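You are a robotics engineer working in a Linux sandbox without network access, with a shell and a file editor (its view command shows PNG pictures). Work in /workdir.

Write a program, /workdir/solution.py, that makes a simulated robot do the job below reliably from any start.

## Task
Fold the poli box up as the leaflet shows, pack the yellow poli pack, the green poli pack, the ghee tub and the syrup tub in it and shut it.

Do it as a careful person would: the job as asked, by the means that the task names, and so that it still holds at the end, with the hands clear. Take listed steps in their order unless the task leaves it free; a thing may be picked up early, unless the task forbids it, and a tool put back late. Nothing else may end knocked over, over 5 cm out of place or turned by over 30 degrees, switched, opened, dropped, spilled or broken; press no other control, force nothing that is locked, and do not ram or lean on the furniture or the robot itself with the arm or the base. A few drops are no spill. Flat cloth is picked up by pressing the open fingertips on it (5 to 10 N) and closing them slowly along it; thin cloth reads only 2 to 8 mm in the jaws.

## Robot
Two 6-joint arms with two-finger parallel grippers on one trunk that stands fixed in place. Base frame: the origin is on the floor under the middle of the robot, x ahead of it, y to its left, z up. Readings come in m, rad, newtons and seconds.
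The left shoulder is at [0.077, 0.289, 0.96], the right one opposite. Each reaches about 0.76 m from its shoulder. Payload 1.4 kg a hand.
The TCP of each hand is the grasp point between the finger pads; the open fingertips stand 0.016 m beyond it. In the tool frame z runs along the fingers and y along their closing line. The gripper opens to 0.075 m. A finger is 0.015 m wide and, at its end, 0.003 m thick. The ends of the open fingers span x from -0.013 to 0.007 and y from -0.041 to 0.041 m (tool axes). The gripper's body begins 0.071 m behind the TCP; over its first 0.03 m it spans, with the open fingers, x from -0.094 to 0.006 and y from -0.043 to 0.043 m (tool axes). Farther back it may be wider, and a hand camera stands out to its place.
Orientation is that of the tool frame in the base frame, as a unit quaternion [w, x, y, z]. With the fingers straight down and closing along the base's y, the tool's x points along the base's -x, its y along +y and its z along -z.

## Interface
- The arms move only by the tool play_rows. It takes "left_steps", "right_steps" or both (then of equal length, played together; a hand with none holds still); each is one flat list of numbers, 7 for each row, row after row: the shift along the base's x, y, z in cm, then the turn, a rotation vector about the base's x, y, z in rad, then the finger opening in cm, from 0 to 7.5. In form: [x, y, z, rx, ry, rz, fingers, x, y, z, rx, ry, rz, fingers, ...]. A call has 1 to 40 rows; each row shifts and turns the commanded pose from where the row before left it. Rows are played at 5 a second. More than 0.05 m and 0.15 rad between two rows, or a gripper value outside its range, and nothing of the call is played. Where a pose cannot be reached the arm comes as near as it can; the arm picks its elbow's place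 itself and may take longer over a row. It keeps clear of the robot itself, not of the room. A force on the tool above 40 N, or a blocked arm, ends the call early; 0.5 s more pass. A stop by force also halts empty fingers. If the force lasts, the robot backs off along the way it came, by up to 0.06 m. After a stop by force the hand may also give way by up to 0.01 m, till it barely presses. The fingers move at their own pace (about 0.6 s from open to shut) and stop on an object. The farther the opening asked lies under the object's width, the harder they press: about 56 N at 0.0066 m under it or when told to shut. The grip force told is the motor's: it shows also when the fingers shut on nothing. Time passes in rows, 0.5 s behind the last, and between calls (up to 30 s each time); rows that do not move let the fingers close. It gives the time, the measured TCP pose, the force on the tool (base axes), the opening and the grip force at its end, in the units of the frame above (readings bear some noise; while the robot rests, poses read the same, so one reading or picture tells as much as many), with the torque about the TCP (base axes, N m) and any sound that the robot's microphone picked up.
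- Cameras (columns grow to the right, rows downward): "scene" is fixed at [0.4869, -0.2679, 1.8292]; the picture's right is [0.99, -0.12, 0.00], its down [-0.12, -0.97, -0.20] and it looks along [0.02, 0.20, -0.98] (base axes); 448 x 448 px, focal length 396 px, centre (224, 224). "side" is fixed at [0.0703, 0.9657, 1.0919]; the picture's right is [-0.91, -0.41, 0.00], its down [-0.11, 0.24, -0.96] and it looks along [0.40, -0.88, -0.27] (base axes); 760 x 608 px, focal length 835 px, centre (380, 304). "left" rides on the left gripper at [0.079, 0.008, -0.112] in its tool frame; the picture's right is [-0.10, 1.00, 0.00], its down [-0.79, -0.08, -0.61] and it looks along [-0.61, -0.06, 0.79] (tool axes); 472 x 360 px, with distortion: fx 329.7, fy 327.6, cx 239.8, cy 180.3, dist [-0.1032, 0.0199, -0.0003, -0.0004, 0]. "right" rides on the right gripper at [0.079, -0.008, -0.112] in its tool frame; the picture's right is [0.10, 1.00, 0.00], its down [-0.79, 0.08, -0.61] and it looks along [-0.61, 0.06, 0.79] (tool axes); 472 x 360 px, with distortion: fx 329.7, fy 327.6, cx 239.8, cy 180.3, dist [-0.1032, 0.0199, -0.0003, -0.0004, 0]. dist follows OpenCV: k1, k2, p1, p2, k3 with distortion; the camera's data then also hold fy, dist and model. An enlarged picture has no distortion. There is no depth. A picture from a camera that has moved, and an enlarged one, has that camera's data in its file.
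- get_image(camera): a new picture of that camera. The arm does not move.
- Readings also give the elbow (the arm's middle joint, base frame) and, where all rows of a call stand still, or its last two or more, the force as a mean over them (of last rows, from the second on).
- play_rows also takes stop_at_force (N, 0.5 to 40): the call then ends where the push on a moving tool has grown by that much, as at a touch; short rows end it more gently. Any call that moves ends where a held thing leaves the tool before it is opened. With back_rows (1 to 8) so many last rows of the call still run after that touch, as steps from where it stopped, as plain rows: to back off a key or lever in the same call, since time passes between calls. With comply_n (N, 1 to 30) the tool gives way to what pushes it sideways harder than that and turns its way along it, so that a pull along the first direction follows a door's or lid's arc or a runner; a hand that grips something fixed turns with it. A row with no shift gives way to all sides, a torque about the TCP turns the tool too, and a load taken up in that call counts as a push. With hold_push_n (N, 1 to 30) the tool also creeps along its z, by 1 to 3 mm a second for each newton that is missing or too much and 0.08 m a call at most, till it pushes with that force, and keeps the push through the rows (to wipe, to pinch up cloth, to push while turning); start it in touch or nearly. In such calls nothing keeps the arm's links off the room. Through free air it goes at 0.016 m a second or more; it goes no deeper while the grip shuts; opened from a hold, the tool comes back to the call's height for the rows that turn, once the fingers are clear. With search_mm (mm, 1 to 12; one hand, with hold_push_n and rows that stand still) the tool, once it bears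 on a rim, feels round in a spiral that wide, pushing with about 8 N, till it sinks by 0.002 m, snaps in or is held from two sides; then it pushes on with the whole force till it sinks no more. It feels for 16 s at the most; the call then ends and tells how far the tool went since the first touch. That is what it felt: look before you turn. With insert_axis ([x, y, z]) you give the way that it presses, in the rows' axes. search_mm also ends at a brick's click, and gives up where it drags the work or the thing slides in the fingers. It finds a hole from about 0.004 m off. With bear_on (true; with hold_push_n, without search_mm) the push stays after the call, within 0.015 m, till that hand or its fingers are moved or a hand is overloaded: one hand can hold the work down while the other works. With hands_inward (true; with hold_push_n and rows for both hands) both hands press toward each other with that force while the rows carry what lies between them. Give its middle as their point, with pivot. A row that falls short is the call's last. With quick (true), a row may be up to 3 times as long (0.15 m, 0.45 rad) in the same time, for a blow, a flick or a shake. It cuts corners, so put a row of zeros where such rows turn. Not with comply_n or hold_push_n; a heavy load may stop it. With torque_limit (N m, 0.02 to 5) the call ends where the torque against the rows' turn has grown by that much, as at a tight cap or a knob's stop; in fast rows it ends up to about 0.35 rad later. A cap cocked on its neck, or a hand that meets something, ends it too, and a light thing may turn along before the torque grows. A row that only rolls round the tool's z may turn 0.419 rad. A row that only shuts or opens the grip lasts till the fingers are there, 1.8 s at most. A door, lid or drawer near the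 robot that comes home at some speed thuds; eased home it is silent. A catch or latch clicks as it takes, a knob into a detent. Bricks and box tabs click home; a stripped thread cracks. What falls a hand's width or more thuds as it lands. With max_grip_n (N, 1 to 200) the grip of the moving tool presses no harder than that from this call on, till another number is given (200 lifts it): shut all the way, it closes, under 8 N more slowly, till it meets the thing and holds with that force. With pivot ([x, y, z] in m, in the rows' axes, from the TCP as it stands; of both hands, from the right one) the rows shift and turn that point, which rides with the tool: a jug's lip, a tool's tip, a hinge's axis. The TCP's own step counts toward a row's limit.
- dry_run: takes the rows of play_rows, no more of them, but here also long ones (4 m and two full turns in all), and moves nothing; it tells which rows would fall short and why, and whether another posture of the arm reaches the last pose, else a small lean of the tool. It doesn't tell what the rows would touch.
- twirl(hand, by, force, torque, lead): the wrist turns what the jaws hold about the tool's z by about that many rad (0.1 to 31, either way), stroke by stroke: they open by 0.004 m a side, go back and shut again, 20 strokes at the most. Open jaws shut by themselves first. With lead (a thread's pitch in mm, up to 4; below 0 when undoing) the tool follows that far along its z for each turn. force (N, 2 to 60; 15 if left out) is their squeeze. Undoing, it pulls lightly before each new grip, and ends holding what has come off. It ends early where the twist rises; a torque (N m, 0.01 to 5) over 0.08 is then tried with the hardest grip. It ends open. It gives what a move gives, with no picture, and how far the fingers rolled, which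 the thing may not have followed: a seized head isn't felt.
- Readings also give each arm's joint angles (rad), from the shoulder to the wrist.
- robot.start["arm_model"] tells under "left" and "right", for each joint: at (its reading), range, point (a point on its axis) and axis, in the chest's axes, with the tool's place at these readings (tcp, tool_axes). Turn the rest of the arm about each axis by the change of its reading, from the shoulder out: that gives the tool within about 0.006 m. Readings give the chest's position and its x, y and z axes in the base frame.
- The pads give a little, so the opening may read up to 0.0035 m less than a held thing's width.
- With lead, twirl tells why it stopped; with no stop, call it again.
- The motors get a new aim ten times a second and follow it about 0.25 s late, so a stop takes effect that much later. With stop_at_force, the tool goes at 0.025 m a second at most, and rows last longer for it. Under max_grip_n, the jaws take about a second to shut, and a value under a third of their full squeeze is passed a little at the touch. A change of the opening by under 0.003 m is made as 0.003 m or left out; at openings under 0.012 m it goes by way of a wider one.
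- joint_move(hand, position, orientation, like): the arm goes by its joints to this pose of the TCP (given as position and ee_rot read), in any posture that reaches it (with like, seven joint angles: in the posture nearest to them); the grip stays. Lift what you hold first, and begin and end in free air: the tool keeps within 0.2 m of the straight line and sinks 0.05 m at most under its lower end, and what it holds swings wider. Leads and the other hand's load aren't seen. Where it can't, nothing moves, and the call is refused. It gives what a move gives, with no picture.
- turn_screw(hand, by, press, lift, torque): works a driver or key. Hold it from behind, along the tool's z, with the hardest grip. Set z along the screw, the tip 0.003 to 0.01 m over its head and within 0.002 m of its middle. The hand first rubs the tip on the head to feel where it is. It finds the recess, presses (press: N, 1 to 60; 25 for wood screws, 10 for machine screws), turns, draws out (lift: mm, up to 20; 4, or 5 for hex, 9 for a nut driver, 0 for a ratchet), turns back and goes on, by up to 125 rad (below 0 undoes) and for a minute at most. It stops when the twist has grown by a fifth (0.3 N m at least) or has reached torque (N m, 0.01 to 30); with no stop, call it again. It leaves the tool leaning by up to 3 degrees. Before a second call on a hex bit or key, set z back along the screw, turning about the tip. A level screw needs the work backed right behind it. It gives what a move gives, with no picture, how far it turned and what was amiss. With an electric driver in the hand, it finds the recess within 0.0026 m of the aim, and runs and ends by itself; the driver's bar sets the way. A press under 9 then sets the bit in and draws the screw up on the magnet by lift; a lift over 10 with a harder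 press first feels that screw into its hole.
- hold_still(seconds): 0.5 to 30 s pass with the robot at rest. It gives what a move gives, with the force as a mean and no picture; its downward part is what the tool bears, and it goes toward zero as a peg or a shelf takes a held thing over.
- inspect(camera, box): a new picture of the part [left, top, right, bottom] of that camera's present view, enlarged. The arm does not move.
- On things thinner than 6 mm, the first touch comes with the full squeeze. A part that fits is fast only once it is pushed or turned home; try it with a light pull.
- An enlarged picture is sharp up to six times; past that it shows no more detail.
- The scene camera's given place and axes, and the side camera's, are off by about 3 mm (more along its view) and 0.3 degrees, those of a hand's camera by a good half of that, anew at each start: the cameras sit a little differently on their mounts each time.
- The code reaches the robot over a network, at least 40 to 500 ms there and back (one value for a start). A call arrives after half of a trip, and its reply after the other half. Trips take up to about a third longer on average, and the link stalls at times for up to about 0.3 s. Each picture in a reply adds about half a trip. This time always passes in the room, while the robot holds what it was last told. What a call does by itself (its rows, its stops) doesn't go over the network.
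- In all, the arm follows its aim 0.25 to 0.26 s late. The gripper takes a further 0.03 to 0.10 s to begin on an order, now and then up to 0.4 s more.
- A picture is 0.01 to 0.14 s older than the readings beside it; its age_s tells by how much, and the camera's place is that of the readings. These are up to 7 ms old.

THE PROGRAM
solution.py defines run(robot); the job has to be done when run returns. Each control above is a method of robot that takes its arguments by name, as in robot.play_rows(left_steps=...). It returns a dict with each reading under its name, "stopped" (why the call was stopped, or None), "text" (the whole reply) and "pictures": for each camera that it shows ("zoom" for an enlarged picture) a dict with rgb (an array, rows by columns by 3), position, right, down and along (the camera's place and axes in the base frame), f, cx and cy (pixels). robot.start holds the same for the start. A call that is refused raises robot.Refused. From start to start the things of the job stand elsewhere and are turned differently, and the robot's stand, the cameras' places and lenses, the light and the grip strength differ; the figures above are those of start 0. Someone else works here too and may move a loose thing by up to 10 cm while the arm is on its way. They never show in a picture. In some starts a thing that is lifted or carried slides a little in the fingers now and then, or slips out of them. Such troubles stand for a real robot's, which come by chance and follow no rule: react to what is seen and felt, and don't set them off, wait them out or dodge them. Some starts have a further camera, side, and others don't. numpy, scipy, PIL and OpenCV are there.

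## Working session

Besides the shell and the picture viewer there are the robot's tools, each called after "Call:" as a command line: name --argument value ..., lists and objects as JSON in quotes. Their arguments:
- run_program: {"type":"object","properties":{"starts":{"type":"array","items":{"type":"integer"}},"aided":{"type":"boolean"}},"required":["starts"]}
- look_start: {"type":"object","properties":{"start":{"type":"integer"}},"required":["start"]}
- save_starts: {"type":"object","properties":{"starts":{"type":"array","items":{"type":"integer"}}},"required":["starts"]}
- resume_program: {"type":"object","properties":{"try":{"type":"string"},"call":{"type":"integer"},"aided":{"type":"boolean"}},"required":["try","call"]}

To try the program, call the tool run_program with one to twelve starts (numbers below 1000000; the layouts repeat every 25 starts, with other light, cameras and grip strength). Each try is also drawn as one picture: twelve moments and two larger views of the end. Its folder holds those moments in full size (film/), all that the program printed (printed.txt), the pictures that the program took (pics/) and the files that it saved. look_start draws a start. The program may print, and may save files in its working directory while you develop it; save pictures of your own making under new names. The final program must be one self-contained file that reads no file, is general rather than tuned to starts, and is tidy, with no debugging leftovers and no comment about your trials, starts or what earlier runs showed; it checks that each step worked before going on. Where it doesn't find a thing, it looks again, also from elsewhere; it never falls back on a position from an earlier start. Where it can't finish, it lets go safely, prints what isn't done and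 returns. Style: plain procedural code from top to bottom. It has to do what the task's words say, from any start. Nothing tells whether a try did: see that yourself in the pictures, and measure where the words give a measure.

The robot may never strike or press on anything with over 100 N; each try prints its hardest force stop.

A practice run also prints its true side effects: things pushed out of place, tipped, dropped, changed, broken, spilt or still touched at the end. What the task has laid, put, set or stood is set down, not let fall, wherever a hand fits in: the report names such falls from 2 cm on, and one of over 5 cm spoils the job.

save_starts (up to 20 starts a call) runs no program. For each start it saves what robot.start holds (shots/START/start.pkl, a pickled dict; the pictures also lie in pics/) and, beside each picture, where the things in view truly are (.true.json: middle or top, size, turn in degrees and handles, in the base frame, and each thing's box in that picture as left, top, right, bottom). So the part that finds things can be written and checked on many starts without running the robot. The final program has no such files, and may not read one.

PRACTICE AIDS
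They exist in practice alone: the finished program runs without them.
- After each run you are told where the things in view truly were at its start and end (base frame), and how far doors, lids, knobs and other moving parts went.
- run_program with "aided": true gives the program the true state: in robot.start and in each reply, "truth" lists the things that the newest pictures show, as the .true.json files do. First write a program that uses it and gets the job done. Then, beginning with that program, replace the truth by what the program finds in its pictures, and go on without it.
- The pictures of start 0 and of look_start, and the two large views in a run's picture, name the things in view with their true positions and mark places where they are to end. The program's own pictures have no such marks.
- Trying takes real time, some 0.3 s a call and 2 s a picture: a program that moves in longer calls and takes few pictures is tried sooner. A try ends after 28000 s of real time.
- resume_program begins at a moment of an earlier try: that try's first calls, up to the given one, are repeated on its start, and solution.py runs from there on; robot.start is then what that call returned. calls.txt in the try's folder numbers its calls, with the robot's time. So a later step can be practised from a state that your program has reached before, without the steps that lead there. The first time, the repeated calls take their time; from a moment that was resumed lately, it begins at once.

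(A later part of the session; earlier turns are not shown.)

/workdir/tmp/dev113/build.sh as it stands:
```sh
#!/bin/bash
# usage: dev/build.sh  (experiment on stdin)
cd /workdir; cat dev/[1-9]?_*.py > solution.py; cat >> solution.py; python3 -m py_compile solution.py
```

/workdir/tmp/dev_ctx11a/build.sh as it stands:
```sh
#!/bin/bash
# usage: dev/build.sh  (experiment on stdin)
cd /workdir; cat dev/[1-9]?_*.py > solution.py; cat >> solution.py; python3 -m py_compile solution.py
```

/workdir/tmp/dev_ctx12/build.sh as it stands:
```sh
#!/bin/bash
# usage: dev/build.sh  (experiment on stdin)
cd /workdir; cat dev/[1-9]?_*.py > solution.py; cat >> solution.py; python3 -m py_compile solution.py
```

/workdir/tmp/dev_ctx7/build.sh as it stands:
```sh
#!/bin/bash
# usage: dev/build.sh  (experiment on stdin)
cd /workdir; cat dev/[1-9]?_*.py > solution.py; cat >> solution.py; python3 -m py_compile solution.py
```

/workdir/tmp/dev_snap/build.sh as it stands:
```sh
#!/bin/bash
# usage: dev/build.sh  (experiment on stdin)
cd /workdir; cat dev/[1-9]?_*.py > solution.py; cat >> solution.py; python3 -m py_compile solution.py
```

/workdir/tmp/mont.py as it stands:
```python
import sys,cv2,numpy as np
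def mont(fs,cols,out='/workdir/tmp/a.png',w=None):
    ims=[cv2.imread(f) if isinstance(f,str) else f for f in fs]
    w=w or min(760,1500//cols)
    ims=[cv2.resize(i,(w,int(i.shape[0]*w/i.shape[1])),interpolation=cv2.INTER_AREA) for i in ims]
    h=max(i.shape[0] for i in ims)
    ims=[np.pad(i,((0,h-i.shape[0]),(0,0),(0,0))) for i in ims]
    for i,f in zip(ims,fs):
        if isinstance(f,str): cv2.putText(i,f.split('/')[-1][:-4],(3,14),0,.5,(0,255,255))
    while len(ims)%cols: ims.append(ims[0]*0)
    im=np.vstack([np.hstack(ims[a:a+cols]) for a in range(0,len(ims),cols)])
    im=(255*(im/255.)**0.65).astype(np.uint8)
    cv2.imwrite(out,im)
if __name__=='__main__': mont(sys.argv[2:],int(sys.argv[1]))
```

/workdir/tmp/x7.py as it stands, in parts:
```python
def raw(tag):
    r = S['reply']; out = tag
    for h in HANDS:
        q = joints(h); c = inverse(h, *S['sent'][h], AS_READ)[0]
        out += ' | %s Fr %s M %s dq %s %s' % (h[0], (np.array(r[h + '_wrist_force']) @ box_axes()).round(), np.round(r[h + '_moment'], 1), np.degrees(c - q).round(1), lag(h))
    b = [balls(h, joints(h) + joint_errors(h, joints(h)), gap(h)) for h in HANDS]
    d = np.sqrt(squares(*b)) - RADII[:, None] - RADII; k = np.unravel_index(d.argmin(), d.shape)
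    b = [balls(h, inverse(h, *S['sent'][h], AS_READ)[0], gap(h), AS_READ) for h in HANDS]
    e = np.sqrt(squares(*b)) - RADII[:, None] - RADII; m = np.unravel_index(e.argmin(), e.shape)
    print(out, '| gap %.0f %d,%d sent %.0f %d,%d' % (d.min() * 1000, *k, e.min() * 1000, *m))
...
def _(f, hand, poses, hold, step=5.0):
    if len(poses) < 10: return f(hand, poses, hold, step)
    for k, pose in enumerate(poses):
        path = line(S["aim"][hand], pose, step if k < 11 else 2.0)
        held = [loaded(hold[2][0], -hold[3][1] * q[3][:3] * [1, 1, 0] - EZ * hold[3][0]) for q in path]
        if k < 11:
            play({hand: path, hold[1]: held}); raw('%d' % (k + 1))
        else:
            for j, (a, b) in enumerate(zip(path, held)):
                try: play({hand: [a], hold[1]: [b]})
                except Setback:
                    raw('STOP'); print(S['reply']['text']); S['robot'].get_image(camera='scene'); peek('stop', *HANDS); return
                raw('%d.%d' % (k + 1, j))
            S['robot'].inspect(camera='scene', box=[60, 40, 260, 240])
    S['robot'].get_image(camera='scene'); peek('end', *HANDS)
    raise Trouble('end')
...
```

```bash
cd /workdir; cut -c1-300 runs/115_start142/log.txt; ls runs/115_start142/pics | tail -8
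```

```text
  slide box [441, 80, 72] -> [321, 220, 42]
    see box #91 q1.00  d[-2, -2, 0] err[-1, -4, 0] RS=89
  ready [319, 218, 42] merit -1 r c12 [-103, -65, 24] t33 r94 l c4 [15, -20, 6] t21 r80 cpu 8
1 | l Fr [-1.  1. 14.] M [-0.1 -0.1  0. ] dq [ 0.6  2.7  1.9  8.1  4.6 -0.8] lag [ 0  2 -2] -0d F [ -2  -2 -10] | r Fr [-5. -1.  7.] M [-0.2  0.   0.1] dq [-0.1  2.1 -0.5 -1.1  1.6 -0.4] lag [-8  1  2] -0d F [ 7 -1 -8] | gap 41 30,30 sent 47 30,3
2 | l Fr [-1. -1. 17.] M [-0.1 -0.1  0.1] dq [ 0.8  2.8  1.9  9.7  3.6 -1. ] lag [-2  2 -3] -0d F [ -1  -3 -10] | r Fr [-3.  0.  1.] M [-0.   0.1  0.1] dq [-0.3  1.5 -0.8 -3.3  1.3 -0.1] lag [-4 -1  4] -0d F [ 7  0 -7] | gap 32 30,30 sent 51 30,30
3 | l Fr [ 3. -1. 14.] M [-0.1 -0.1  0. ] dq [ 1.   2.8  2.3 10.8  2.7 -1. ] lag [-2  1 -3] -0d F [-4 -2 -9] | r Fr [-0. -2. -4.] M [-0.1  0.2  0. ] dq [-0.5 -0.6 -1.6 -5.2 -0.3  0.6] lag [ 0 -2  2] -1d F [ 6  0 -1] | gap 30 30,30 sent 54 30,12
4 | l Fr [ 4.  1. 15.] M [-0.1 -0.1 -0.1] dq [ 1.2  2.9  2.7 11.2  2.  -1.1] lag [-2  1 -3] -0d F [ -5  -1 -10] | r Fr [-6. -2. -5.] M [-0.  -0.1  0.1] dq [-0.3 -1.5 -2.9 -7.1 -2.5  1.6] lag [ 1 -4  4] -0d F [11  1  2] | gap 38 30,30 sent 44 30,12
5 | l Fr [ 5. -1. 14.] M [-0.1 -0.1 -0. ] dq [ 1.2  3.1  2.7 12.2  1.4 -1.3] lag [-2  0 -2] -1d F [ -5  -2 -10] | r Fr [ 3. -2. -7.] M [-0.  0.  0.] dq [-0.6 -1.8 -2.8 -7.8 -1.4  1.6] lag [ 1 -3  1] -0d F [9 1 3] | gap 40 30,30 sent 51 34,0
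6 | l Fr [ 4.  0. 14.] M [-0.1 -0.2  0. ] dq [ 1.2  3.1  2.7 12.1  1.3 -1.4] lag [-2  1 -2] -0d F [ -5  -2 -10] | r Fr [-9. -0. -2.] M [-0.1 -0.   0. ] dq [-0.5 -0.5 -2.  -7.1 -0.7  1.4] lag [10 -4  9] -0d F [7 1 0] | gap 47 30,30 sent 51 34,0
7 | l Fr [ 4. -1. 14.] M [-0.  -0.2  0. ] dq [ 1.2  3.1  2.8 11.7  1.6 -1.3] lag [-2  1 -2] -0d F [ -5  -2 -10] | r Fr [-7. -1. -1.] M [-0.  0.  0.] dq [-0.4 -0.1 -2.  -4.8 -0.4  1.1] lag [14 -4  8] -0d F [9 1 0] | gap 46 30,30 sent 54 34,1
8 | l Fr [ 4.  1. 15.] M [-0.1 -0.2 -0. ] dq [ 1.1  2.9  2.7 11.5  1.7 -1.3] lag [-2  1 -3] -0d F [-5 -1 -9] | r Fr [-11.  -1.   1.] M [-0.  0.  0.] dq [-0.4  0.4 -1.2 -5.5  0.2  0.9] lag [11 -4  8] -0d F [ 7  1 -2] | gap 45 30,30 sent 60 34,1
9 | l Fr [ 3.  1. 15.] M [-0.1 -0.2 -0. ] dq [ 1.1  2.9  2.7 11.2  1.8 -1.3] lag [-2  1 -3] -0d F [ -5  -1 -10] | r Fr [-8. -1.  2.] M [-0.2  0.1  0. ] dq [-0.5  1.2 -1.8 -4.9  1.   0.6] lag [ 8 -2  8] -0d F [15  0 -3] | gap 45 30,30 sent 65 35,30
10 | l Fr [ 2.  2. 14.] M [-0.1 -0.2  0. ] dq [ 1.1  2.9  2.7 11.2  1.9 -1.3] lag [-2  1 -3] -0d F [ -5  -1 -10] | r Fr [-8. -0.  4.] M [-0.1  0.2  0.1] dq [-0.4  1.8 -2.1 -5.3  1.7  0.5] lag [ 6 -3  7] +0d F [20  0 -4] | gap 49 30,14 sent 47 34,30
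   >> 108 _/g/run/<module> ['stopped in row 2 (left hand): the force on the tool passed its limit at 40 N (the readings are from after the stop); the commanded pose is now the mea']
Traceback (most recent call last):
  File "solution.py", line 2738, in run
    take_hold(hold); travel(hand, stroke[0], 60); work(hand, stroke[1:16], hold)
                                                  ~~~~^^^^^^^^^^^^^^^^^^^^^^^^^^
  File "solution.py", line 2634, in g
    def g(*a, **k): return f(old, *a, **k)
                           ~^^^^^^^^^^^^^^
  File "solution.py", line 2723, in _
    play({hand: path, hold[1]: held}); raw('%d' % (k + 1))
    ~~~~^^^^^^^^^^^^^^^^^^^^^^^^^^^^^
  File "solution.py", line 332, in play
    raise Setback(reply["stopped"] or "a pose was out of reach")
<run_path>.Setback: stopped in row 2 (left hand): the force on the tool passed its limit at 40 N (the readings are from after the stop); the commanded pose is now the measured one
114_zoom.json
114_zoom.png
116_zoom.json
116_zoom.png
125_zoom.json
125_zoom.png
128_zoom.json
128_zoom.png
```

```bash
cd /workdir; sed -i 's/step if k < 11 else 2.0/step if k < 9 else 2.0/; s/if k < 11:/if k < 9:/; s/box=\[60, 40, 260, 240\]/box=[70, 50, 250, 230]/' tmp/x7.py; sed -i "s/raw('STOP'); print/raw('STOP'); S['robot'].inspect(camera='scene', box=[70, 50, 250, 230]); print/" tmp/x7.py; sed -i "s/out += ' | %s Fr %s M %s dq %s %s' % (h\[0\], /out += ' | %s q %s Fr %s M %s dq %s %s' % (h[0], np.degrees(q).round(1), /" tmp/x7.py;  (echo "PATH='/workdir/runs/113_start142/state_81.pkz'"; cat tmp/x7.py) | dev/build.sh
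```

```text
(no output)
```

Call:
resume_program --try "113_start142" --call 81 --aided true

```text
start 142: the program ran to its end; ended at 394 s after 46 calls; force stops 1, the hardest at 40 N; side effects: poli box left side is still touched; picture: runs/116_start142/film.png
truly, at the start (base frame, m): poli box middle [0.457, 0.105, 0.741], turned 74.0 degrees; poli pack middle [0.738, -0.088, 0.757], turned -34.0 degrees; poli box inside top [0.455, 0.105, 0.743], turned 74.0 degrees; poli pack middle [0.693, -0.154, 0.757], turned -34.0 degrees; ghee tub middle [0.608, -0.199, 0.759], turned -34.0 degrees; syrup tub middle [0.683, -0.25, 0.759], turned -34.0 degrees; poli box left back ear middle [0.31, 0.026, 0.741], turned to 0.0 degrees (shut 90.0, open 0.0); poli box back wall middle [0.341, 0.138, 0.741], turned to -0.0 degrees (shut 90.0, open 0.0); poli box left lid wing middle [0.198, 0.068, 0.741], turned to 0.0 degrees (shut 90.0, open 0.0); poli box lid middle [0.229, 0.169, 0.741], turned to -0.0 degrees (shut 90.0, open 0.0); poli box left side middle [0.425, -0.007, 0.741], turned to 0.0 degrees (shut 90.0, open 0.0); poli box right back ear middle [0.373, 0.249, 0.741], turned to 0.0 degrees (shut 90.0, open 0.0); poli box right lid wing middle [0.255, 0.272, 0.741], turned to 0.0 degrees (shut 90.0, open 0.0); poli box right side middle [0.488, 0.216, 0.741], turned to 0.0 degrees (shut 90.0, open 0.0); poli box lid flap middle [0.123, 0.199, 0.741], turned to 0.0 degrees (shut 90.0, open 0.0); poli box left front ear middle [0.543, -0.04, 0.741], turned to -0.0 degrees (shut 90.0, open 0.0)
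truly, at the end (base frame, m): poli box middle [0.322, 0.226, 0.742], turned 42.0 degrees; poli pack middle [0.738, -0.088, 0.757], turned -34.0 degrees; poli box inside top [0.321, 0.227, 0.743], turned 42.0 degrees; poli pack middle [0.693, -0.154, 0.757], turned -34.0 degrees; ghee tub middle [0.608, -0.199, 0.759], turned -34.0 degrees; syrup tub middle [0.683, -0.25, 0.759], turned -34.0 degrees; poli box left front ear middle [0.347, 0.083, 0.762], turned to -0.5 degrees (shut 90.0, open 0.0); poli box left side middle [0.265, 0.173, 0.762], turned to 122.9 degrees (shut 90.0, open 0.0); poli box front wall middle [0.404, 0.137, 0.742], turned to 0.1 degrees (shut 90.0, open 0.0); poli box right side middle [0.39, 0.288, 0.766], turned to 89.4 degrees (shut 90.0, open 0.0); poli box wall top middle [0.422, 0.117, 0.742], turned to -0.0 degrees (shut 90.0, open 0.0); poli box inner wall middle [0.44, 0.097, 0.742], turned to -0.0 degrees (shut 90.0, open 0.0); poli box back wall middle [0.241, 0.315, 0.742], turned to -0.0 degrees (shut 90.0, open 0.0); poli box right front ear middle [0.482, 0.217, 0.765], turned to -43.4 degrees (shut 90.0, open 0.0); poli box left back ear middle [0.183, 0.262, 0.762], turned to -0.5 degrees (shut 90.0, open 0.0); poli box right back ear middle [0.328, 0.384, 0.765], turned to -43.6 degrees (shut 90.0, open 0.0)
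truly, parts that move: poli box left back ear turns from 90 (shut) to 0 (open) degrees: 0 at the start, -5.1 to 0.1 on the way, -0.5 at the end; poli box back wall turns from 90 (shut) to 0 (open) degrees: -0 at the start, -0 to -0 on the way, -0 at the end; poli box left lid wing turns from 90 (shut) to 0 (open) degrees: 0 at the start, 0 to 0 on the way, 0 at the end; poli box lid turns from 90 (shut) to 0 (open) degrees: -0 at the start, -0 to -0 on the way, -0 at the end; poli box left side turns from 90 (shut) to 0 (open) degrees: 0 at the start, 0 to 137.1 on the way, 122.9 at the end; poli box right back ear turns from 90 (shut) to 0 (open) degrees: 0 at the start, -43.6 to 0 on the way, -43.6 at the end; poli box right lid wing turns from 90 (shut) to 0 (open) degrees: 0 at the start, 0 to 0 on the way, 0 at the end; poli box right side turns from 90 (shut) to 0 (open) degrees: 0 at the start, 0 to 95.6 on the way, 89.4 at the end
```

```bash
cd /workdir; tail -32 runs/116_start142/log.txt | cut -c1-330 | sed 's/M \[[^]]*\] //g'; ls runs/116_start142/pics | tail -12
```

```text
11.1 | l q [  7.6  18.9 150.7  -8.1  90.8  82.2] Fr [ 5. -0. 15.] dq [ 1.2  3.   2.8 11.7  1.4 -1.3] lag [-2  1 -3] -0d F [ -5  -1 -10] | r q [44.9 67.6 52.8 57.  57.  89.7] Fr [-6. -1.  3.] dq [-0.5  1.3 -1.5 -4.2  2.4  0.6] lag [16 -1  4] +0d F [14  0 -3] | gap 45 34,30 sent 40 34,30
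11.2 | l q [  7.5  18.9 150.7  -8.1  90.7  82.2] Fr [ 4.  1. 15.] dq [ 1.3  3.   2.8 11.9  1.3 -1.3] lag [-2  1 -2] -0d F [ -6  -2 -10] | r q [44.9 69.4 49.6 58.8 57.1 90. ] Fr [-6. -0.  4.] dq [-0.6  1.5 -1.7 -3.7  2.4  0.3] lag [19 -2  3] +0d F [17  0 -3] | gap 42 34,30 sent 37 34,30
11.3 | l q [  7.6  18.8 150.8  -8.4  90.7  82.2] Fr [ 6. -0. 14.] dq [ 1.2  3.2  2.8 12.5  1.1 -1.3] lag [-1  0 -2] -1d F [ -5  -2 -10] | r q [44.9 71.2 46.5 60.8 57.3 89.9] Fr [-7.  1.  3.] dq [-0.7  1.9 -2.5 -3.4  2.4  0.5] lag [20 -2  1] +0d F [24 -1 -3] | gap 39 34,30 sent 34 34,30
12.0 | l q [  7.7  18.8 150.8  -8.2  91.   82.5] Fr [ 7. -1. 14.] dq [ 1.1  3.1  2.7 11.9  1.1 -1.6] lag [-2  1 -2] -0d F [ -4  -2 -11] | r q [44.9 73.7 41.9 64.9 57.4 89.8] Fr [-10.  -0.   5.] dq [-0.6  1.3 -0.5 -5.   2.8  0.5] lag [18 -2  1] -0d F [ 6  0 -4] | gap 36 34,30 sent 31 34,30
12.1 | l q [  7.6  18.8 150.7  -8.2  91.   82.4] Fr [ 4. -2. 15.] dq [ 1.1  3.1  2.7 11.6  1.4 -1.4] lag [-1  1 -2] -0d F [ -4  -2 -11] | r q [45.  74.6 40.3 66.8 57.5 89.8] Fr [-10.   1.   5.] dq [-0.6  2.4 -1.7 -4.2  3.2  0.3] lag [15 -2  1] -0d F [19 -1 -5] | gap 36 34,30 sent 28 34,30
13.0 | l q [  7.7  18.9 150.6  -7.9  91.1  82.5] Fr [ 3.  1. 15.] dq [ 1.   2.9  2.7 10.9  1.7 -1.5] lag [-2  2 -3] +0d F [ -4  -1 -10] | r q [44.9 74.9 39.9 67.6 57.3 89.6] Fr [1. 1. 7.] dq [-0.5  2.6 -0.9 -4.8  3.9  0.4] lag [13 -2  3] +0d F [15  0 -6] | gap 36 34,30 sent 27 34,30
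   >> 123 _/g/run/<module> ['stopped in row 1 (left hand): the force on the tool passed its limit at 40 N (the readings are from after the stop); the commanded pose is now the mea']
STOP | l q [  7.4  18.5 150.2 -10.   90.7  83. ] Fr [ 1. -0.  1.] dq [-0.   0.   0.  -0.  -0.   0.1] lag [0 0 0] +0d F [0 0 0] | r q [45.2 74.5 40.3 70.2 55.6 89.4] Fr [12. -2. -0.] dq [ 0.  -0.1  0.2 -0.1 -0.   0. ] lag [0 0 0] +0d F [-2  0  0] | gap 39 34,30 sent 18 30,16
t: 392.6
left_position: [0.3452, 0.2209, 0.7554]
left_ee_rot: [0.134, -0.604, 0.775, -0.127]
left_wrist_force: [0.8, 0.3, 1.1]
left_moment: [-0.04, -0.08, 0.02]
left_finger_gap: 0.0
left_finger_force: 0.2
left_joint angles: [0.129, 0.323, 0.0, 2.621, -0.175, 1.583, 1.449]
left_elbow: [0.1629, 0.287, 1.2099]
right_position: [0.3233, 0.1505, 0.7968]
right_ee_rot: [-0.289, 0.371, 0.88, 0.076]
right_wrist_force: [9.8, 6.6, -0.3]
right_moment: [-0.05, 0.1, 0.09]
right_finger_gap: 0.0384
right_finger_force: 0.9
right_joint angles: [0.789, 1.3, 0.0, 0.703, 1.225, 0.97, 1.56]
right_elbow: [0.253, -0.1052, 1.0309]
left joints allow a turn about the tool's z of: [1.745, -0.524]
right joints allow a turn about the tool's z of: [0.349, -0.175]
chest position: [-0.0001, -0.0001, 0.9601]
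chest axes: [[1.0, 0.0, 0.0001], [0.0, 1.0, 0.0], [-0.0001, 0.0, 1.0]]
stops so far: 1, the hardest at 40 N
stopped in row 1 (left hand): the force on the tool passed its limit at 40 N (the readings are from after the stop); the commanded pose is now the measured one
  peek stop #127 l gap 0.0 f 0 lag [0 0 0] +0d F [0 0 0] r gap 38.4 f 1 lag [0 0 0] +0d F [-2  0  0] | LFE=0 LS=123 FW=0 RS=89 WT=0 IW=0 BW=0 RFE=-43 LBE=0 RBE=-44 B=([6, 4, 1], 1, 0)
154_zoom.json
154_zoom.png
158_zoom.json
158_zoom.png
161_zoom.json
161_zoom.png
162_scene.json
162_scene.png
163_left.json
163_left.png
164_right.json
164_right.png
```

```bash
cd /workdir; python3 - <<'E'
import sys; sys.path.insert(0,'tmp')
from mont import mont
mont([f'runs/116_start142/pics/{n}.png' for n in ('158_zoom','161_zoom','163_left','164_right')],2)
E
```

```text
(no output)
```

View /workdir/tmp/a.png

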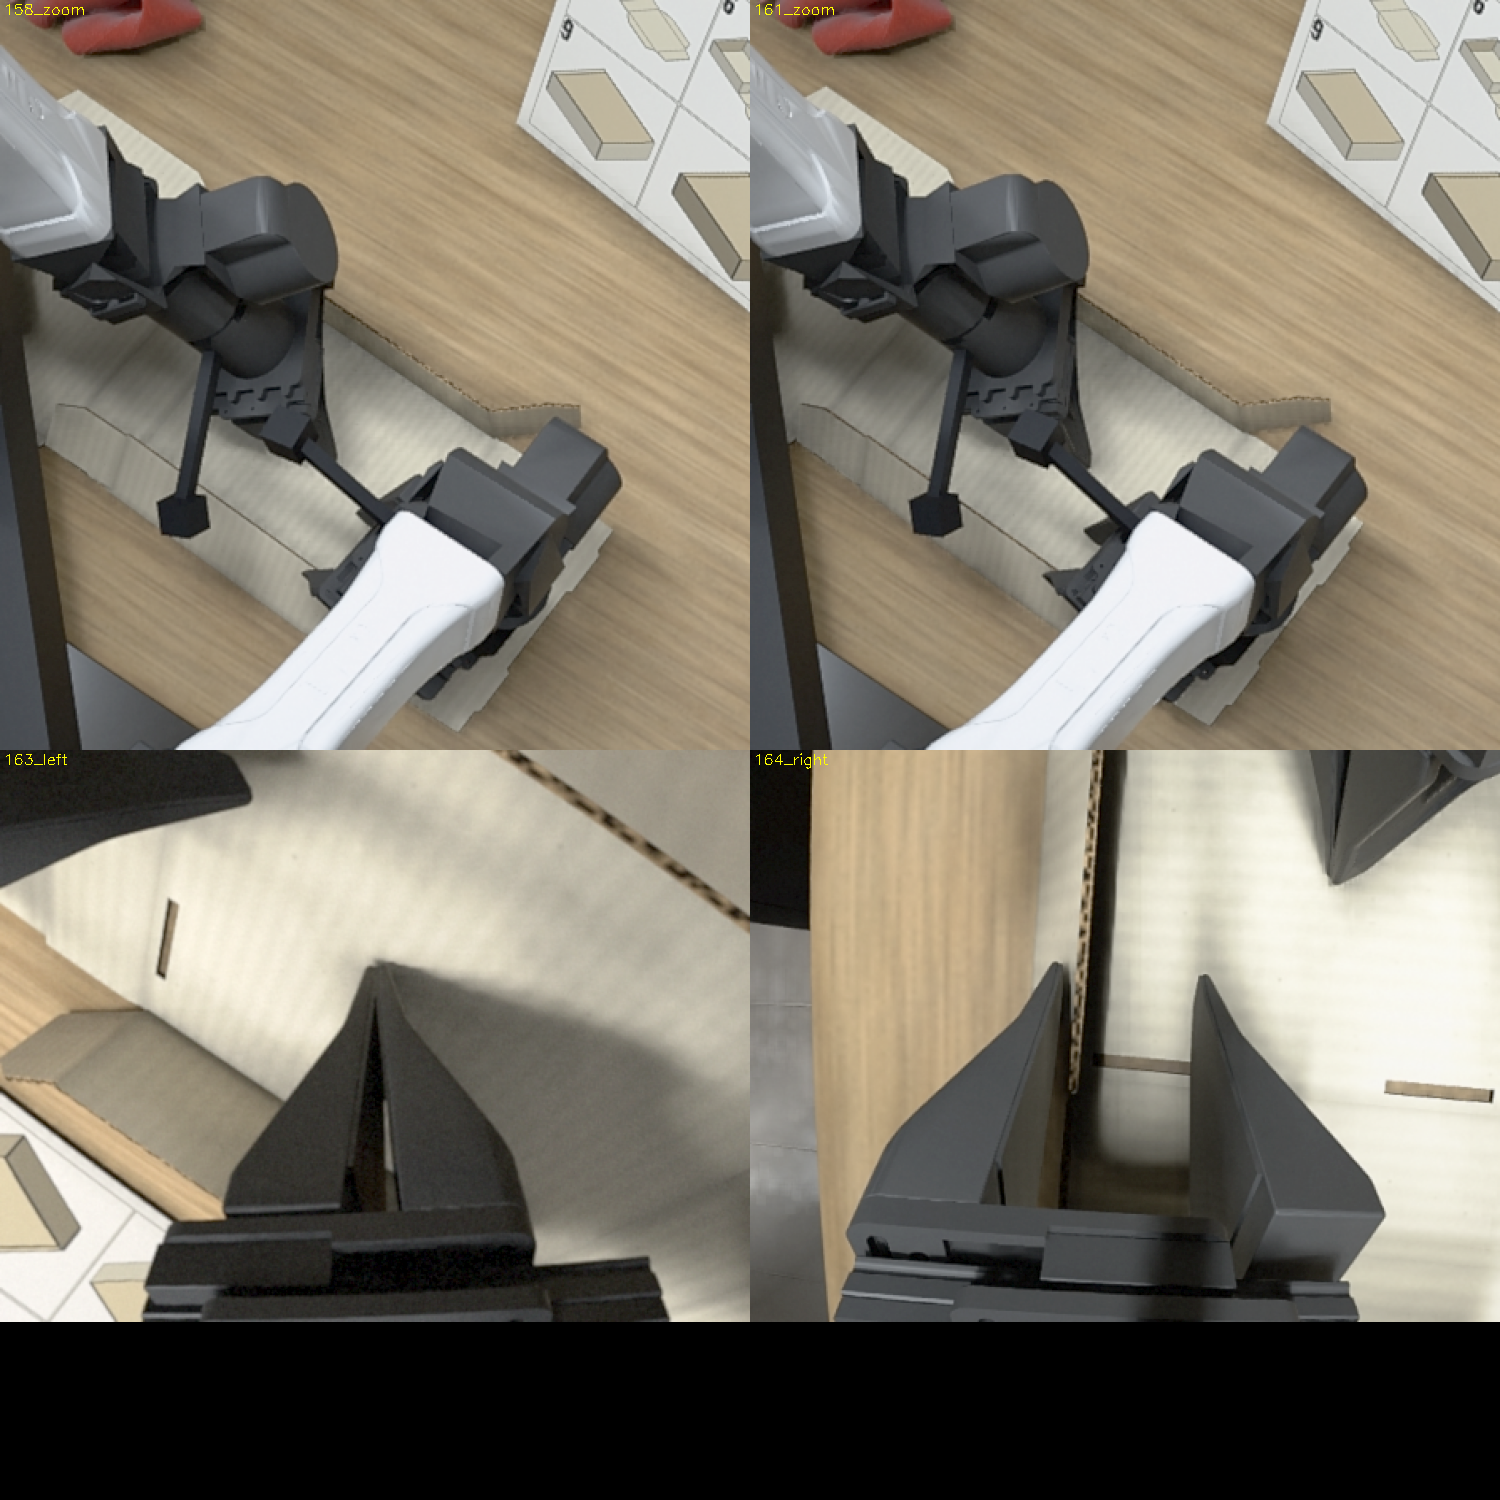

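```bash
cd /workdir; cat dev/45_slide.py; cat tmp/env.py tmp/allideal.sh; grep -n 'hold\[3\]\|(press\|\[1\]\[3\]' dev/[1-8]*.py
```

```text
# ---------------------------------------------------------------- sliding the box and the tray

GRID = np.array([0.02, 0.02, 0, np.radians(10)])
WAY = np.array([1, 1, 0, 0.15])  # what a shift and a turn count toward the length of a way


def shape_of(name):
    if name == "box":
        return outline_points(S["angles"], step=30)
    rim = along_outline(footprint(np.zeros(4), TRAY)[:, :2] / MM, 15)[0]
    return np.c_[rim, np.full(len(rim), 40)]


def carried(pose, start, end):
    """Where a pose that keeps its place on a thing is when the thing has been moved."""
    M = rot(EZ * (end[3] - start[3]))
    return end[:3] + M @ (pose[0] - start[:3]), M @ pose[1], pose[2], (pose[3].reshape(2, 3) @ M.T).ravel()


def carried_solids(solids, start, end):
    M = rot(EZ * (end[3] - start[3]))
    return [(A @ M.T, b + A @ (M.T @ end[:3] - start[:3]), *rest) for A, b, *rest in solids]


def shift(name, pose):
    """Take note that the box or the tray has moved, with what lies on it."""
    for k in [k for k in S["goods"] if carrier(k) == name]:
        S["goods"][k] = np.r_[to_world(in_frame(S[name], S["goods"][k][:3]), pose), S["goods"][k][3] + pose[3] - S[name][3]]
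    S[name] = pose


def standing_sides():
    return [name for name in SIDES if S["angles"][name] > 70 and S["angles"]["back wall"] + S["angles"]["lid"] < 120]


def ways(name, floor=None):
    """The poses to which the box or the tray can be slid, the lengths of the ways, and a function that gives a way."""
    turns = 18 if name == "tray" or standing_sides() else 0
    index = np.mgrid[-25:26, -30:31, 0:1, -turns:turns + 1][:, :, :, 0]
    poses, points, floor = S[name] + np.moveaxis(index, 0, -1) * GRID, shape_of(name), floor_room(name) if floor is None else floor
    reach = np.min([np.linalg.norm((poses[:, :, 0, :3] - foot)[..., :2], axis=-1) for foot, _ in S["feet"].values()], 0)
    near = (S["top"][cells(poses[:, :, 0])] > 60) & (reach < max(0.62 if name == "box" else 0.7, reach[25, 30] + 0.02))
    near[25, 30] = True
    room = np.full(poses.shape[:3], -np.inf)
    for k in range(room.shape[2]):
        room[near, k] = elbow_room(name, poses[near, k], points, floor)
    free = room > min(room[25, 30, turns] - 2, 8)
    number = np.pad(np.where(free, np.cumsum(free).reshape(free.shape) - 1, -1), 1, constant_values=-1)
    poses, room, links = poses[free], room[free], []
    for step in np.mgrid[-1:2, -1:2, -1:2].reshape(3, -1).T[:13]:
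        a, b = number.ravel(), np.roll(number, step, (0, 1, 2)).ravel()
        a, b = a[(a >= 0) & (b >= 0)], b[(a >= 0) & (b >= 0)]
        links.append((np.linalg.norm((poses[a] - poses[b]) * WAY, axis=1) * (1 + 40 / np.maximum(room[[a, b]].min(0), 2) ** 1.5), a, b))
    length, a, b = (np.concatenate(column) for column in zip(*links))
    grips, banned = handles(name), np.zeros(len(poses), bool)

    def spanned():
        open_ = ~banned[a] & ~banned[b]
        return dijkstra(sparse.csr_matrix((length[open_], (a[open_], b[open_])), (len(poses),) * 2), False, number[26, 31, turns + 1], True)

    def route(pose):
        """The way to a pose, along all of which a hand can take the thing, or None."""
        for _ in range(6):
            lengths, before = spanned()
            chain = [np.linalg.norm((poses - pose) * WAY, axis=1).argmin()]
            if np.isinf(lengths[chain[0]]):
                break
            while before[chain[-1]] >= 0:
                chain.append(before[chain[-1]])
            path, done = poses[chain[::-1]], 0
            while done < len(path) - 1 and (count := next_leg(grips, path[done:], 4)[1]) > 1:
                done += count - 1
            if done == len(path) - 1:
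                return path
            near = np.linalg.norm((poses - path[done + 1]) * WAY, axis=1)
            banned[near < np.linalg.norm((poses - path[max(0, done - 1)]) * WAY, axis=1).clip(0, 0.05)] = True
        return None

    lengths = spanned()[0]
    kept = np.isfinite(lengths) & ((room > 10) | (lengths == 0))
    return poses[kept], lengths[kept], route


def along(option, start, poses, fixed, riding):
    """An option's clearance when the thing that it works on, and the obstacles that ride with it, are at each of many poses."""
    hand, gaps = option[1], np.full(len(poses), -np.inf)
    p, R, opening, load = (a[0] for a in stacked([option[2]]))
    spins = Rotation.from_rotvec((poses[:, 3:] - start[3]) * EZ).as_matrix()
    p, R = (p - start[:3]) @ spins.swapaxes(1, 2) + poses[:, None, :3], spins[:, None] @ R
    fit = np.flatnonzero(inverse(hand, p, R)[1].min(1) > 0.03)
    for part in np.array_split(fit, len(fit) // 300 + 1) if len(fit) else []:
        loads = (load.reshape(-1, 3) @ spins[part].swapaxes(1, 2)).reshape(len(part), -1, 6)
        clear, middles = assess(hand, p[part], R[part], opening + 0 * loads[..., 0], loads, fixed)
        middles = (middles[:, ::2] - poses[part, None, None, :3]) @ spins[part, None] + start[:3]
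        gaps[part] = np.min([clear] + [distance(middles, solid).min(1) / MM for solid in riding], 0)
    return gaps


def rough_merits(options, start, poses, fixed, riding, enough=20):
    """For each of many poses of a thing, the merit of the best option for one hand."""
    merits = np.full(len(poses), -np.inf)
    for option in sorted(options, key=lambda option: option[0]):
        open_ = np.flatnonzero(merits < 0.7 * enough - option[0])
        if len(open_):
            gaps = along(option, start, poses[open_], fixed, riding)
            merits[open_] = np.maximum(merits[open_], np.where(gaps > 0, np.minimum(gaps, enough) - option[0], -np.inf))
    return merits


def on_thing(thing, point, axes, opening):
    """The pose with the fingertips at a point, given in the frame of a thing."""
    M = rot(EZ * thing[3])
    return thing[:3] + M @ (point - axes[:, 2] * TIP) * MM, M @ axes, float(opening), NO_LOAD


def handles(name):
    """Options to slide a thing, the fixed obstacles and those that ride with it. Its details tell how hard a hand presses."""
    grips = []
    if name == "tray":
        riding = [solid(pose, GOODS[k][0]) for k, pose in S["goods"].items() if carrier(k) == "tray"]
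        rim = [(x * 128, y, 90) for x in (-1, 1) for y in (-70, 0, 70)] + [(x, y * 98, 0) for y in (-1, 1) for x in (-100, -45, 45, 100)]
        for x, y, yaw in rim:
            for flip in (0, 180):
                for tilt, sway in ((-42, 0), (-28, 0), (-14, 0), (0, 0), (20, 0), (0, -12), (0, 12), (-20, -12), (-20, 12)):
                    axes = turn(EZ, yaw + flip) @ turn(EX, sway) @ turn(EY, tilt) @ DOWN
                    grip = on_thing(S["tray"], np.array([x, y, 4 + abs(tilt) / 10]), axes, 28)
                    grips.append((abs(tilt) / 6 + abs(sway) / 2, loaded(grip, -EZ * 3), 0))
        fixed = panels()
    else:
        for side in standing_sides():
            for y in (-55, -20, 20, 55):
                for flip in (-1, 1):
                    grips += [(abs(lean) / 5 + abs(y) / 30, tool((PANELS[side][1][0], y, 28), turn(EX, lean) @ facing(EX, flip), 30), 0)
                              for lean in (-35, -18, 0, 18, 35)]
        closed = S["angles"]["back wall"] + S["angles"]["lid"] > 150
        for x, y in [] if grips else [(x, y) for x in (-45, 0, 45) for y in (-40, 5, 50)]:
            for yaw in range(0, 360, 30):
                grips += [(abs(tilt) / 6 + np.hypot(x, y) / 30, tool((x, y, CARD + 1 + 45 * closed + abs(tilt) / 12),
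                                                                      turn(EZ, yaw) @ turn(EY, tilt) @ DOWN, 70), 10) for tilt in (-36, -18, 0, 18)]
        fixed, riding = [tray_solid()], [] if closed else sweeping([{}], SIDES)
    options = [(cost, hand, [raised(grip, 85), grip], press) for cost, grip, press in grips for hand in HANDS]
    return sorted(options, key=lambda option: option[0]), S[name], fixed, riding


def next_leg(grips, path, least):
    """The best option to take a thing along a path, and for how many of its poses that will do."""
    options, start, fixed, riding = grips
    best = (-np.inf, None, 0)
    moved = [(*option[:2], [carried(pose, start, path[0]) for pose in option[2]], option[3]) for option in options]
    riding = carried_solids(riding, start, path[0])
    for merit, option, _ in rank(moved, fixed + riding, least):
        if 12 * len(path) + min(merit, 15 - option[0]) > best[0]:
            gaps = along(option, path[0], path, fixed, riding)
            count = np.argmin(np.r_[gaps, 0] > least)
            best = max(best, (12 * count + gaps[:count].min(initial=15) - option[0], option, count), key=lambda entry: entry[0])
    return best[1:]


def drag(name, option, path):
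    """Pinch a thing or press on it, and take it along a path."""
    _, hand, (above, grip), press = option
    travel(hand, above, 90, name)
    move(hand, grip, step=8)
    held = grip if press else shut(grip)
    poses = [carried(held, path[0], pose) for pose in path]
    if press:
        push = unit((path[-1] - path[0])[:3]) * (0.35 * press + 0.4 * len(S["packed"]))
        way = [loaded(held, -EZ * press), *[loaded(pose, push - EZ * press) for pose in poses], loaded(poses[-1], -EZ * press), poses[-1]]
    else:
        play({hand: [(*held[:3], grip[3])] * 4})
        if not 0.8 < gap(hand) < 7:
            raise Setback("the pinch missed")
        way = poses
    try:
        move(hand, *way, step=12)
    finally:
        p, R = S["aim"][hand][:2]
        shift(name, path[np.argmin([np.linalg.norm(pose[0] - p) + 0.1 * np.linalg.norm(pose[1] - R) for pose in poses])])
    end = (*poses[-1][:2], grip[2], NO_LOAD)
    play({hand: [end] * 4})
    move(hand, raised(end, 85), step=12)


def slide(name, path):
    """Take the box or the tray along a path, with as few grips as will do; where it ends far off the path, a new one is sought."""
    for _ in range(8):
        if path is not None and np.linalg.norm((S[name] - path[0]) * WAY) > 0.025:
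            path = ways(name)[2](path[-1])
        if path is None:
            raise Setback("there is no way to slide the " + name)
        if len(path) < 2:
            return
        path = np.vstack([S[name], path[1:]])
        option, count = next_leg(handles(name), path, 0)
        if count < 2:
            raise Setback("no hand can take the " + name + " farther")
        try:
            drag(name, option, path[:count])
        except Setback:
            blame(option)
            raise
        park(option[1])
        look_at(name)
        path = path[count - 1:]
        if len(path) < 2:
            return


def best_station(job, least, enough):
    """The merit of the best place for a job, if it has more than the least, and the way there."""
    start, (boxes, lengths, route) = S["box"], ways("box")
    works, obstacles, holds, hold_obstacles, *shapes = job + (None, [])[len(job) - 2:]
    kept = (np.round((boxes - start)[:, [0, 1, 3]] / GRID[[0, 1, 3]]).sum(1) % 2 == 0) | (len(boxes) < 1500)
    reach = np.array([np.linalg.norm((boxes[:, :3] - foot)[:, :2], axis=1) for foot, _ in S["feet"].values()])
    kept &= (reach.max(0) < 0.68 if holds else True) & (reach.min(0) < 0.56)
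    if shapes:
        kept[kept] = elbow_room("box", boxes[kept], swept(shapes)[::2], None, shapes) > 10
    boxes, costs, tried = boxes[kept], 18 * lengths[kept], []
    hopes = 50 + rough_merits(works, start, boxes, [tray_solid()], obstacles) - costs - 100 * np.maximum(reach.max(0)[kept] - 0.54, 0) * bool(holds)
    while len(boxes) and len(tried) < 70:
        k, best = hopes.argmax(), max([least] + [entry[0] for entry in tried])
        if hopes[k] <= best + 2 or len(tried) > 8 and best > enough:
            break
        S["box"] = boxes[k]
        moved = [(*option[:2], [carried(pose, start, boxes[k]) for pose in option[2]], None) for option in works]
        merit = plan(moved, carried_solids(obstacles, start, boxes[k]), holds, carried_solids(hold_obstacles, start, boxes[k]), *shapes)[0]
        S["box"] = start
        tried.append((merit - costs[k], k))
        off = np.linalg.norm((boxes - boxes[k]) * WAY, axis=1)
        hopes = np.where(off < 0.03, -np.inf, hopes - np.clip(hopes[k] - tried[-1][0], -10, 35) * 0.7 * np.exp(-(off / 0.09) ** 2))
    for merit, k in sorted(tried, reverse=True)[:6]:
        if merit > least and (path := route(boxes[k])) is not None:
            return merit, path
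    return -np.inf, None


def stow_tray():
    """Slide the tray out of the way, to where a hand can still take it. Tells whether it has moved."""
    trays, lengths, route = ways("tray")
    outlines = placed(shape_of("tray")[::3], trays)[..., :2]
    gains = np.minimum(np.linalg.norm(outlines - [0.42, 0.08], axis=-1).min(1), 0.3) - 0.12 * lengths
    better = np.argsort(-gains)[:600]
    better = better[gains[better] > gains[lengths.argmin()] + 0.02]
    options, start, fixed, riding = handles("tray")
    better = better[rough_merits(options, start, trays[better], fixed, riding) > 8]
    path = best_route(trays[better], gains[better], route)
    if path is not None:
        slide("tray", path)
    return path is not None


def best_route(poses, merits, route):
    """The way to the best of these poses that has one, or None."""
    return next((path for k in spread(poses, merits, 6) if (path := route(poses[k])) is not None), None)


def spread(poses, merits, count):
    """Indices of the best poses that lie well apart."""
    merits, chosen = merits.copy(), []
    while len(chosen) < count and np.isfinite(merits).any():
        chosen.append(merits.argmax())
        merits[np.linalg.norm((poses - poses[chosen[-1]]) * WAY, axis=1) < 0.035] = -np.inf
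    return np.array(chosen, int)


def ready(job, good=50):
    """Bring the box to a place where a job can be done, and give the options for the two hands."""
    for _ in range(4):
        here = job()
        merit, work, hold = plan(*here)
        if merit > good:
            break
        better, path = best_station(here, merit + 2, good)
        if max(better, merit) < good - 12 and stow_tray():
            merit, work, hold = plan(*here)
            better, path = best_station(here, merit + 2, good)
        if path is None:
            break
        slide("box", path)
        good, work = min(good, better - 8), None
    if not work:
        raise Setback("there is no room for it")
    return work, hold
import pickle,sys,glob,json,time,os
os.chdir('/workdir'); sys.path.insert(0,'tmp')
for f in sorted(glob.glob('dev/[1-9]?_*.py')): exec(compile(open(f).read(),f,'exec'))
class Fake:
    def __init__(s,i): s.start=pickle.load(open(f'shots/{i}/start.pkl','rb'))
def things(i): return json.load(open(glob.glob(f'shots/{i}/pics/*scene.true.json')[0]))['things']
def true_box(i):
    b=[t for t in things(i) if t['name']=='poli box'][0]; return np.array([*b['centre'][:2],.74,np.radians(b['yaw'])])
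#!/bin/bash
# usage: allideal.sh FIRST LAST layouts...
cd /workdir; export OMP_NUM_THREADS=1 SNAP=1; a=$1; b=$2; shift 2
rm -rf tmp/snap; mkdir tmp/snap; cp dev/[1-9]?_*.py tmp/snap/
printf '%s\n' "$@" | xargs -P ${P:-2} -I{} nice python3 tmp/ideal.py $a $b {} >/dev/null 2>&1
dev/25_plan.py:140:        press, _, late = partners[0][1][3]
dev/25_plan.py:143:            total = merit + merits - 40 * np.maximum(twist - 0.2 * (press > 0), 0)
dev/50_fold.py:48:                found += [(cost + more, hand, [pose], (press, 0.65, 0)) for more, pose in zip(costs, poses)]
dev/50_fold.py:55:    _, hand, (pose,), (press, *_) = hold
dev/50_fold.py:72:    held = [loaded(hold[2][0], -hold[3][1] * pose[3][:3] * [1, 1, 0] - EZ * hold[3][0]) for pose in path]
dev/60_pack.py:42:    pairs = [(a[0] + b[0], a[1], b[1]) for a in picks for b in places if a[1][1] == b[1][1] and a[1][3] == b[1][3][0]]
```

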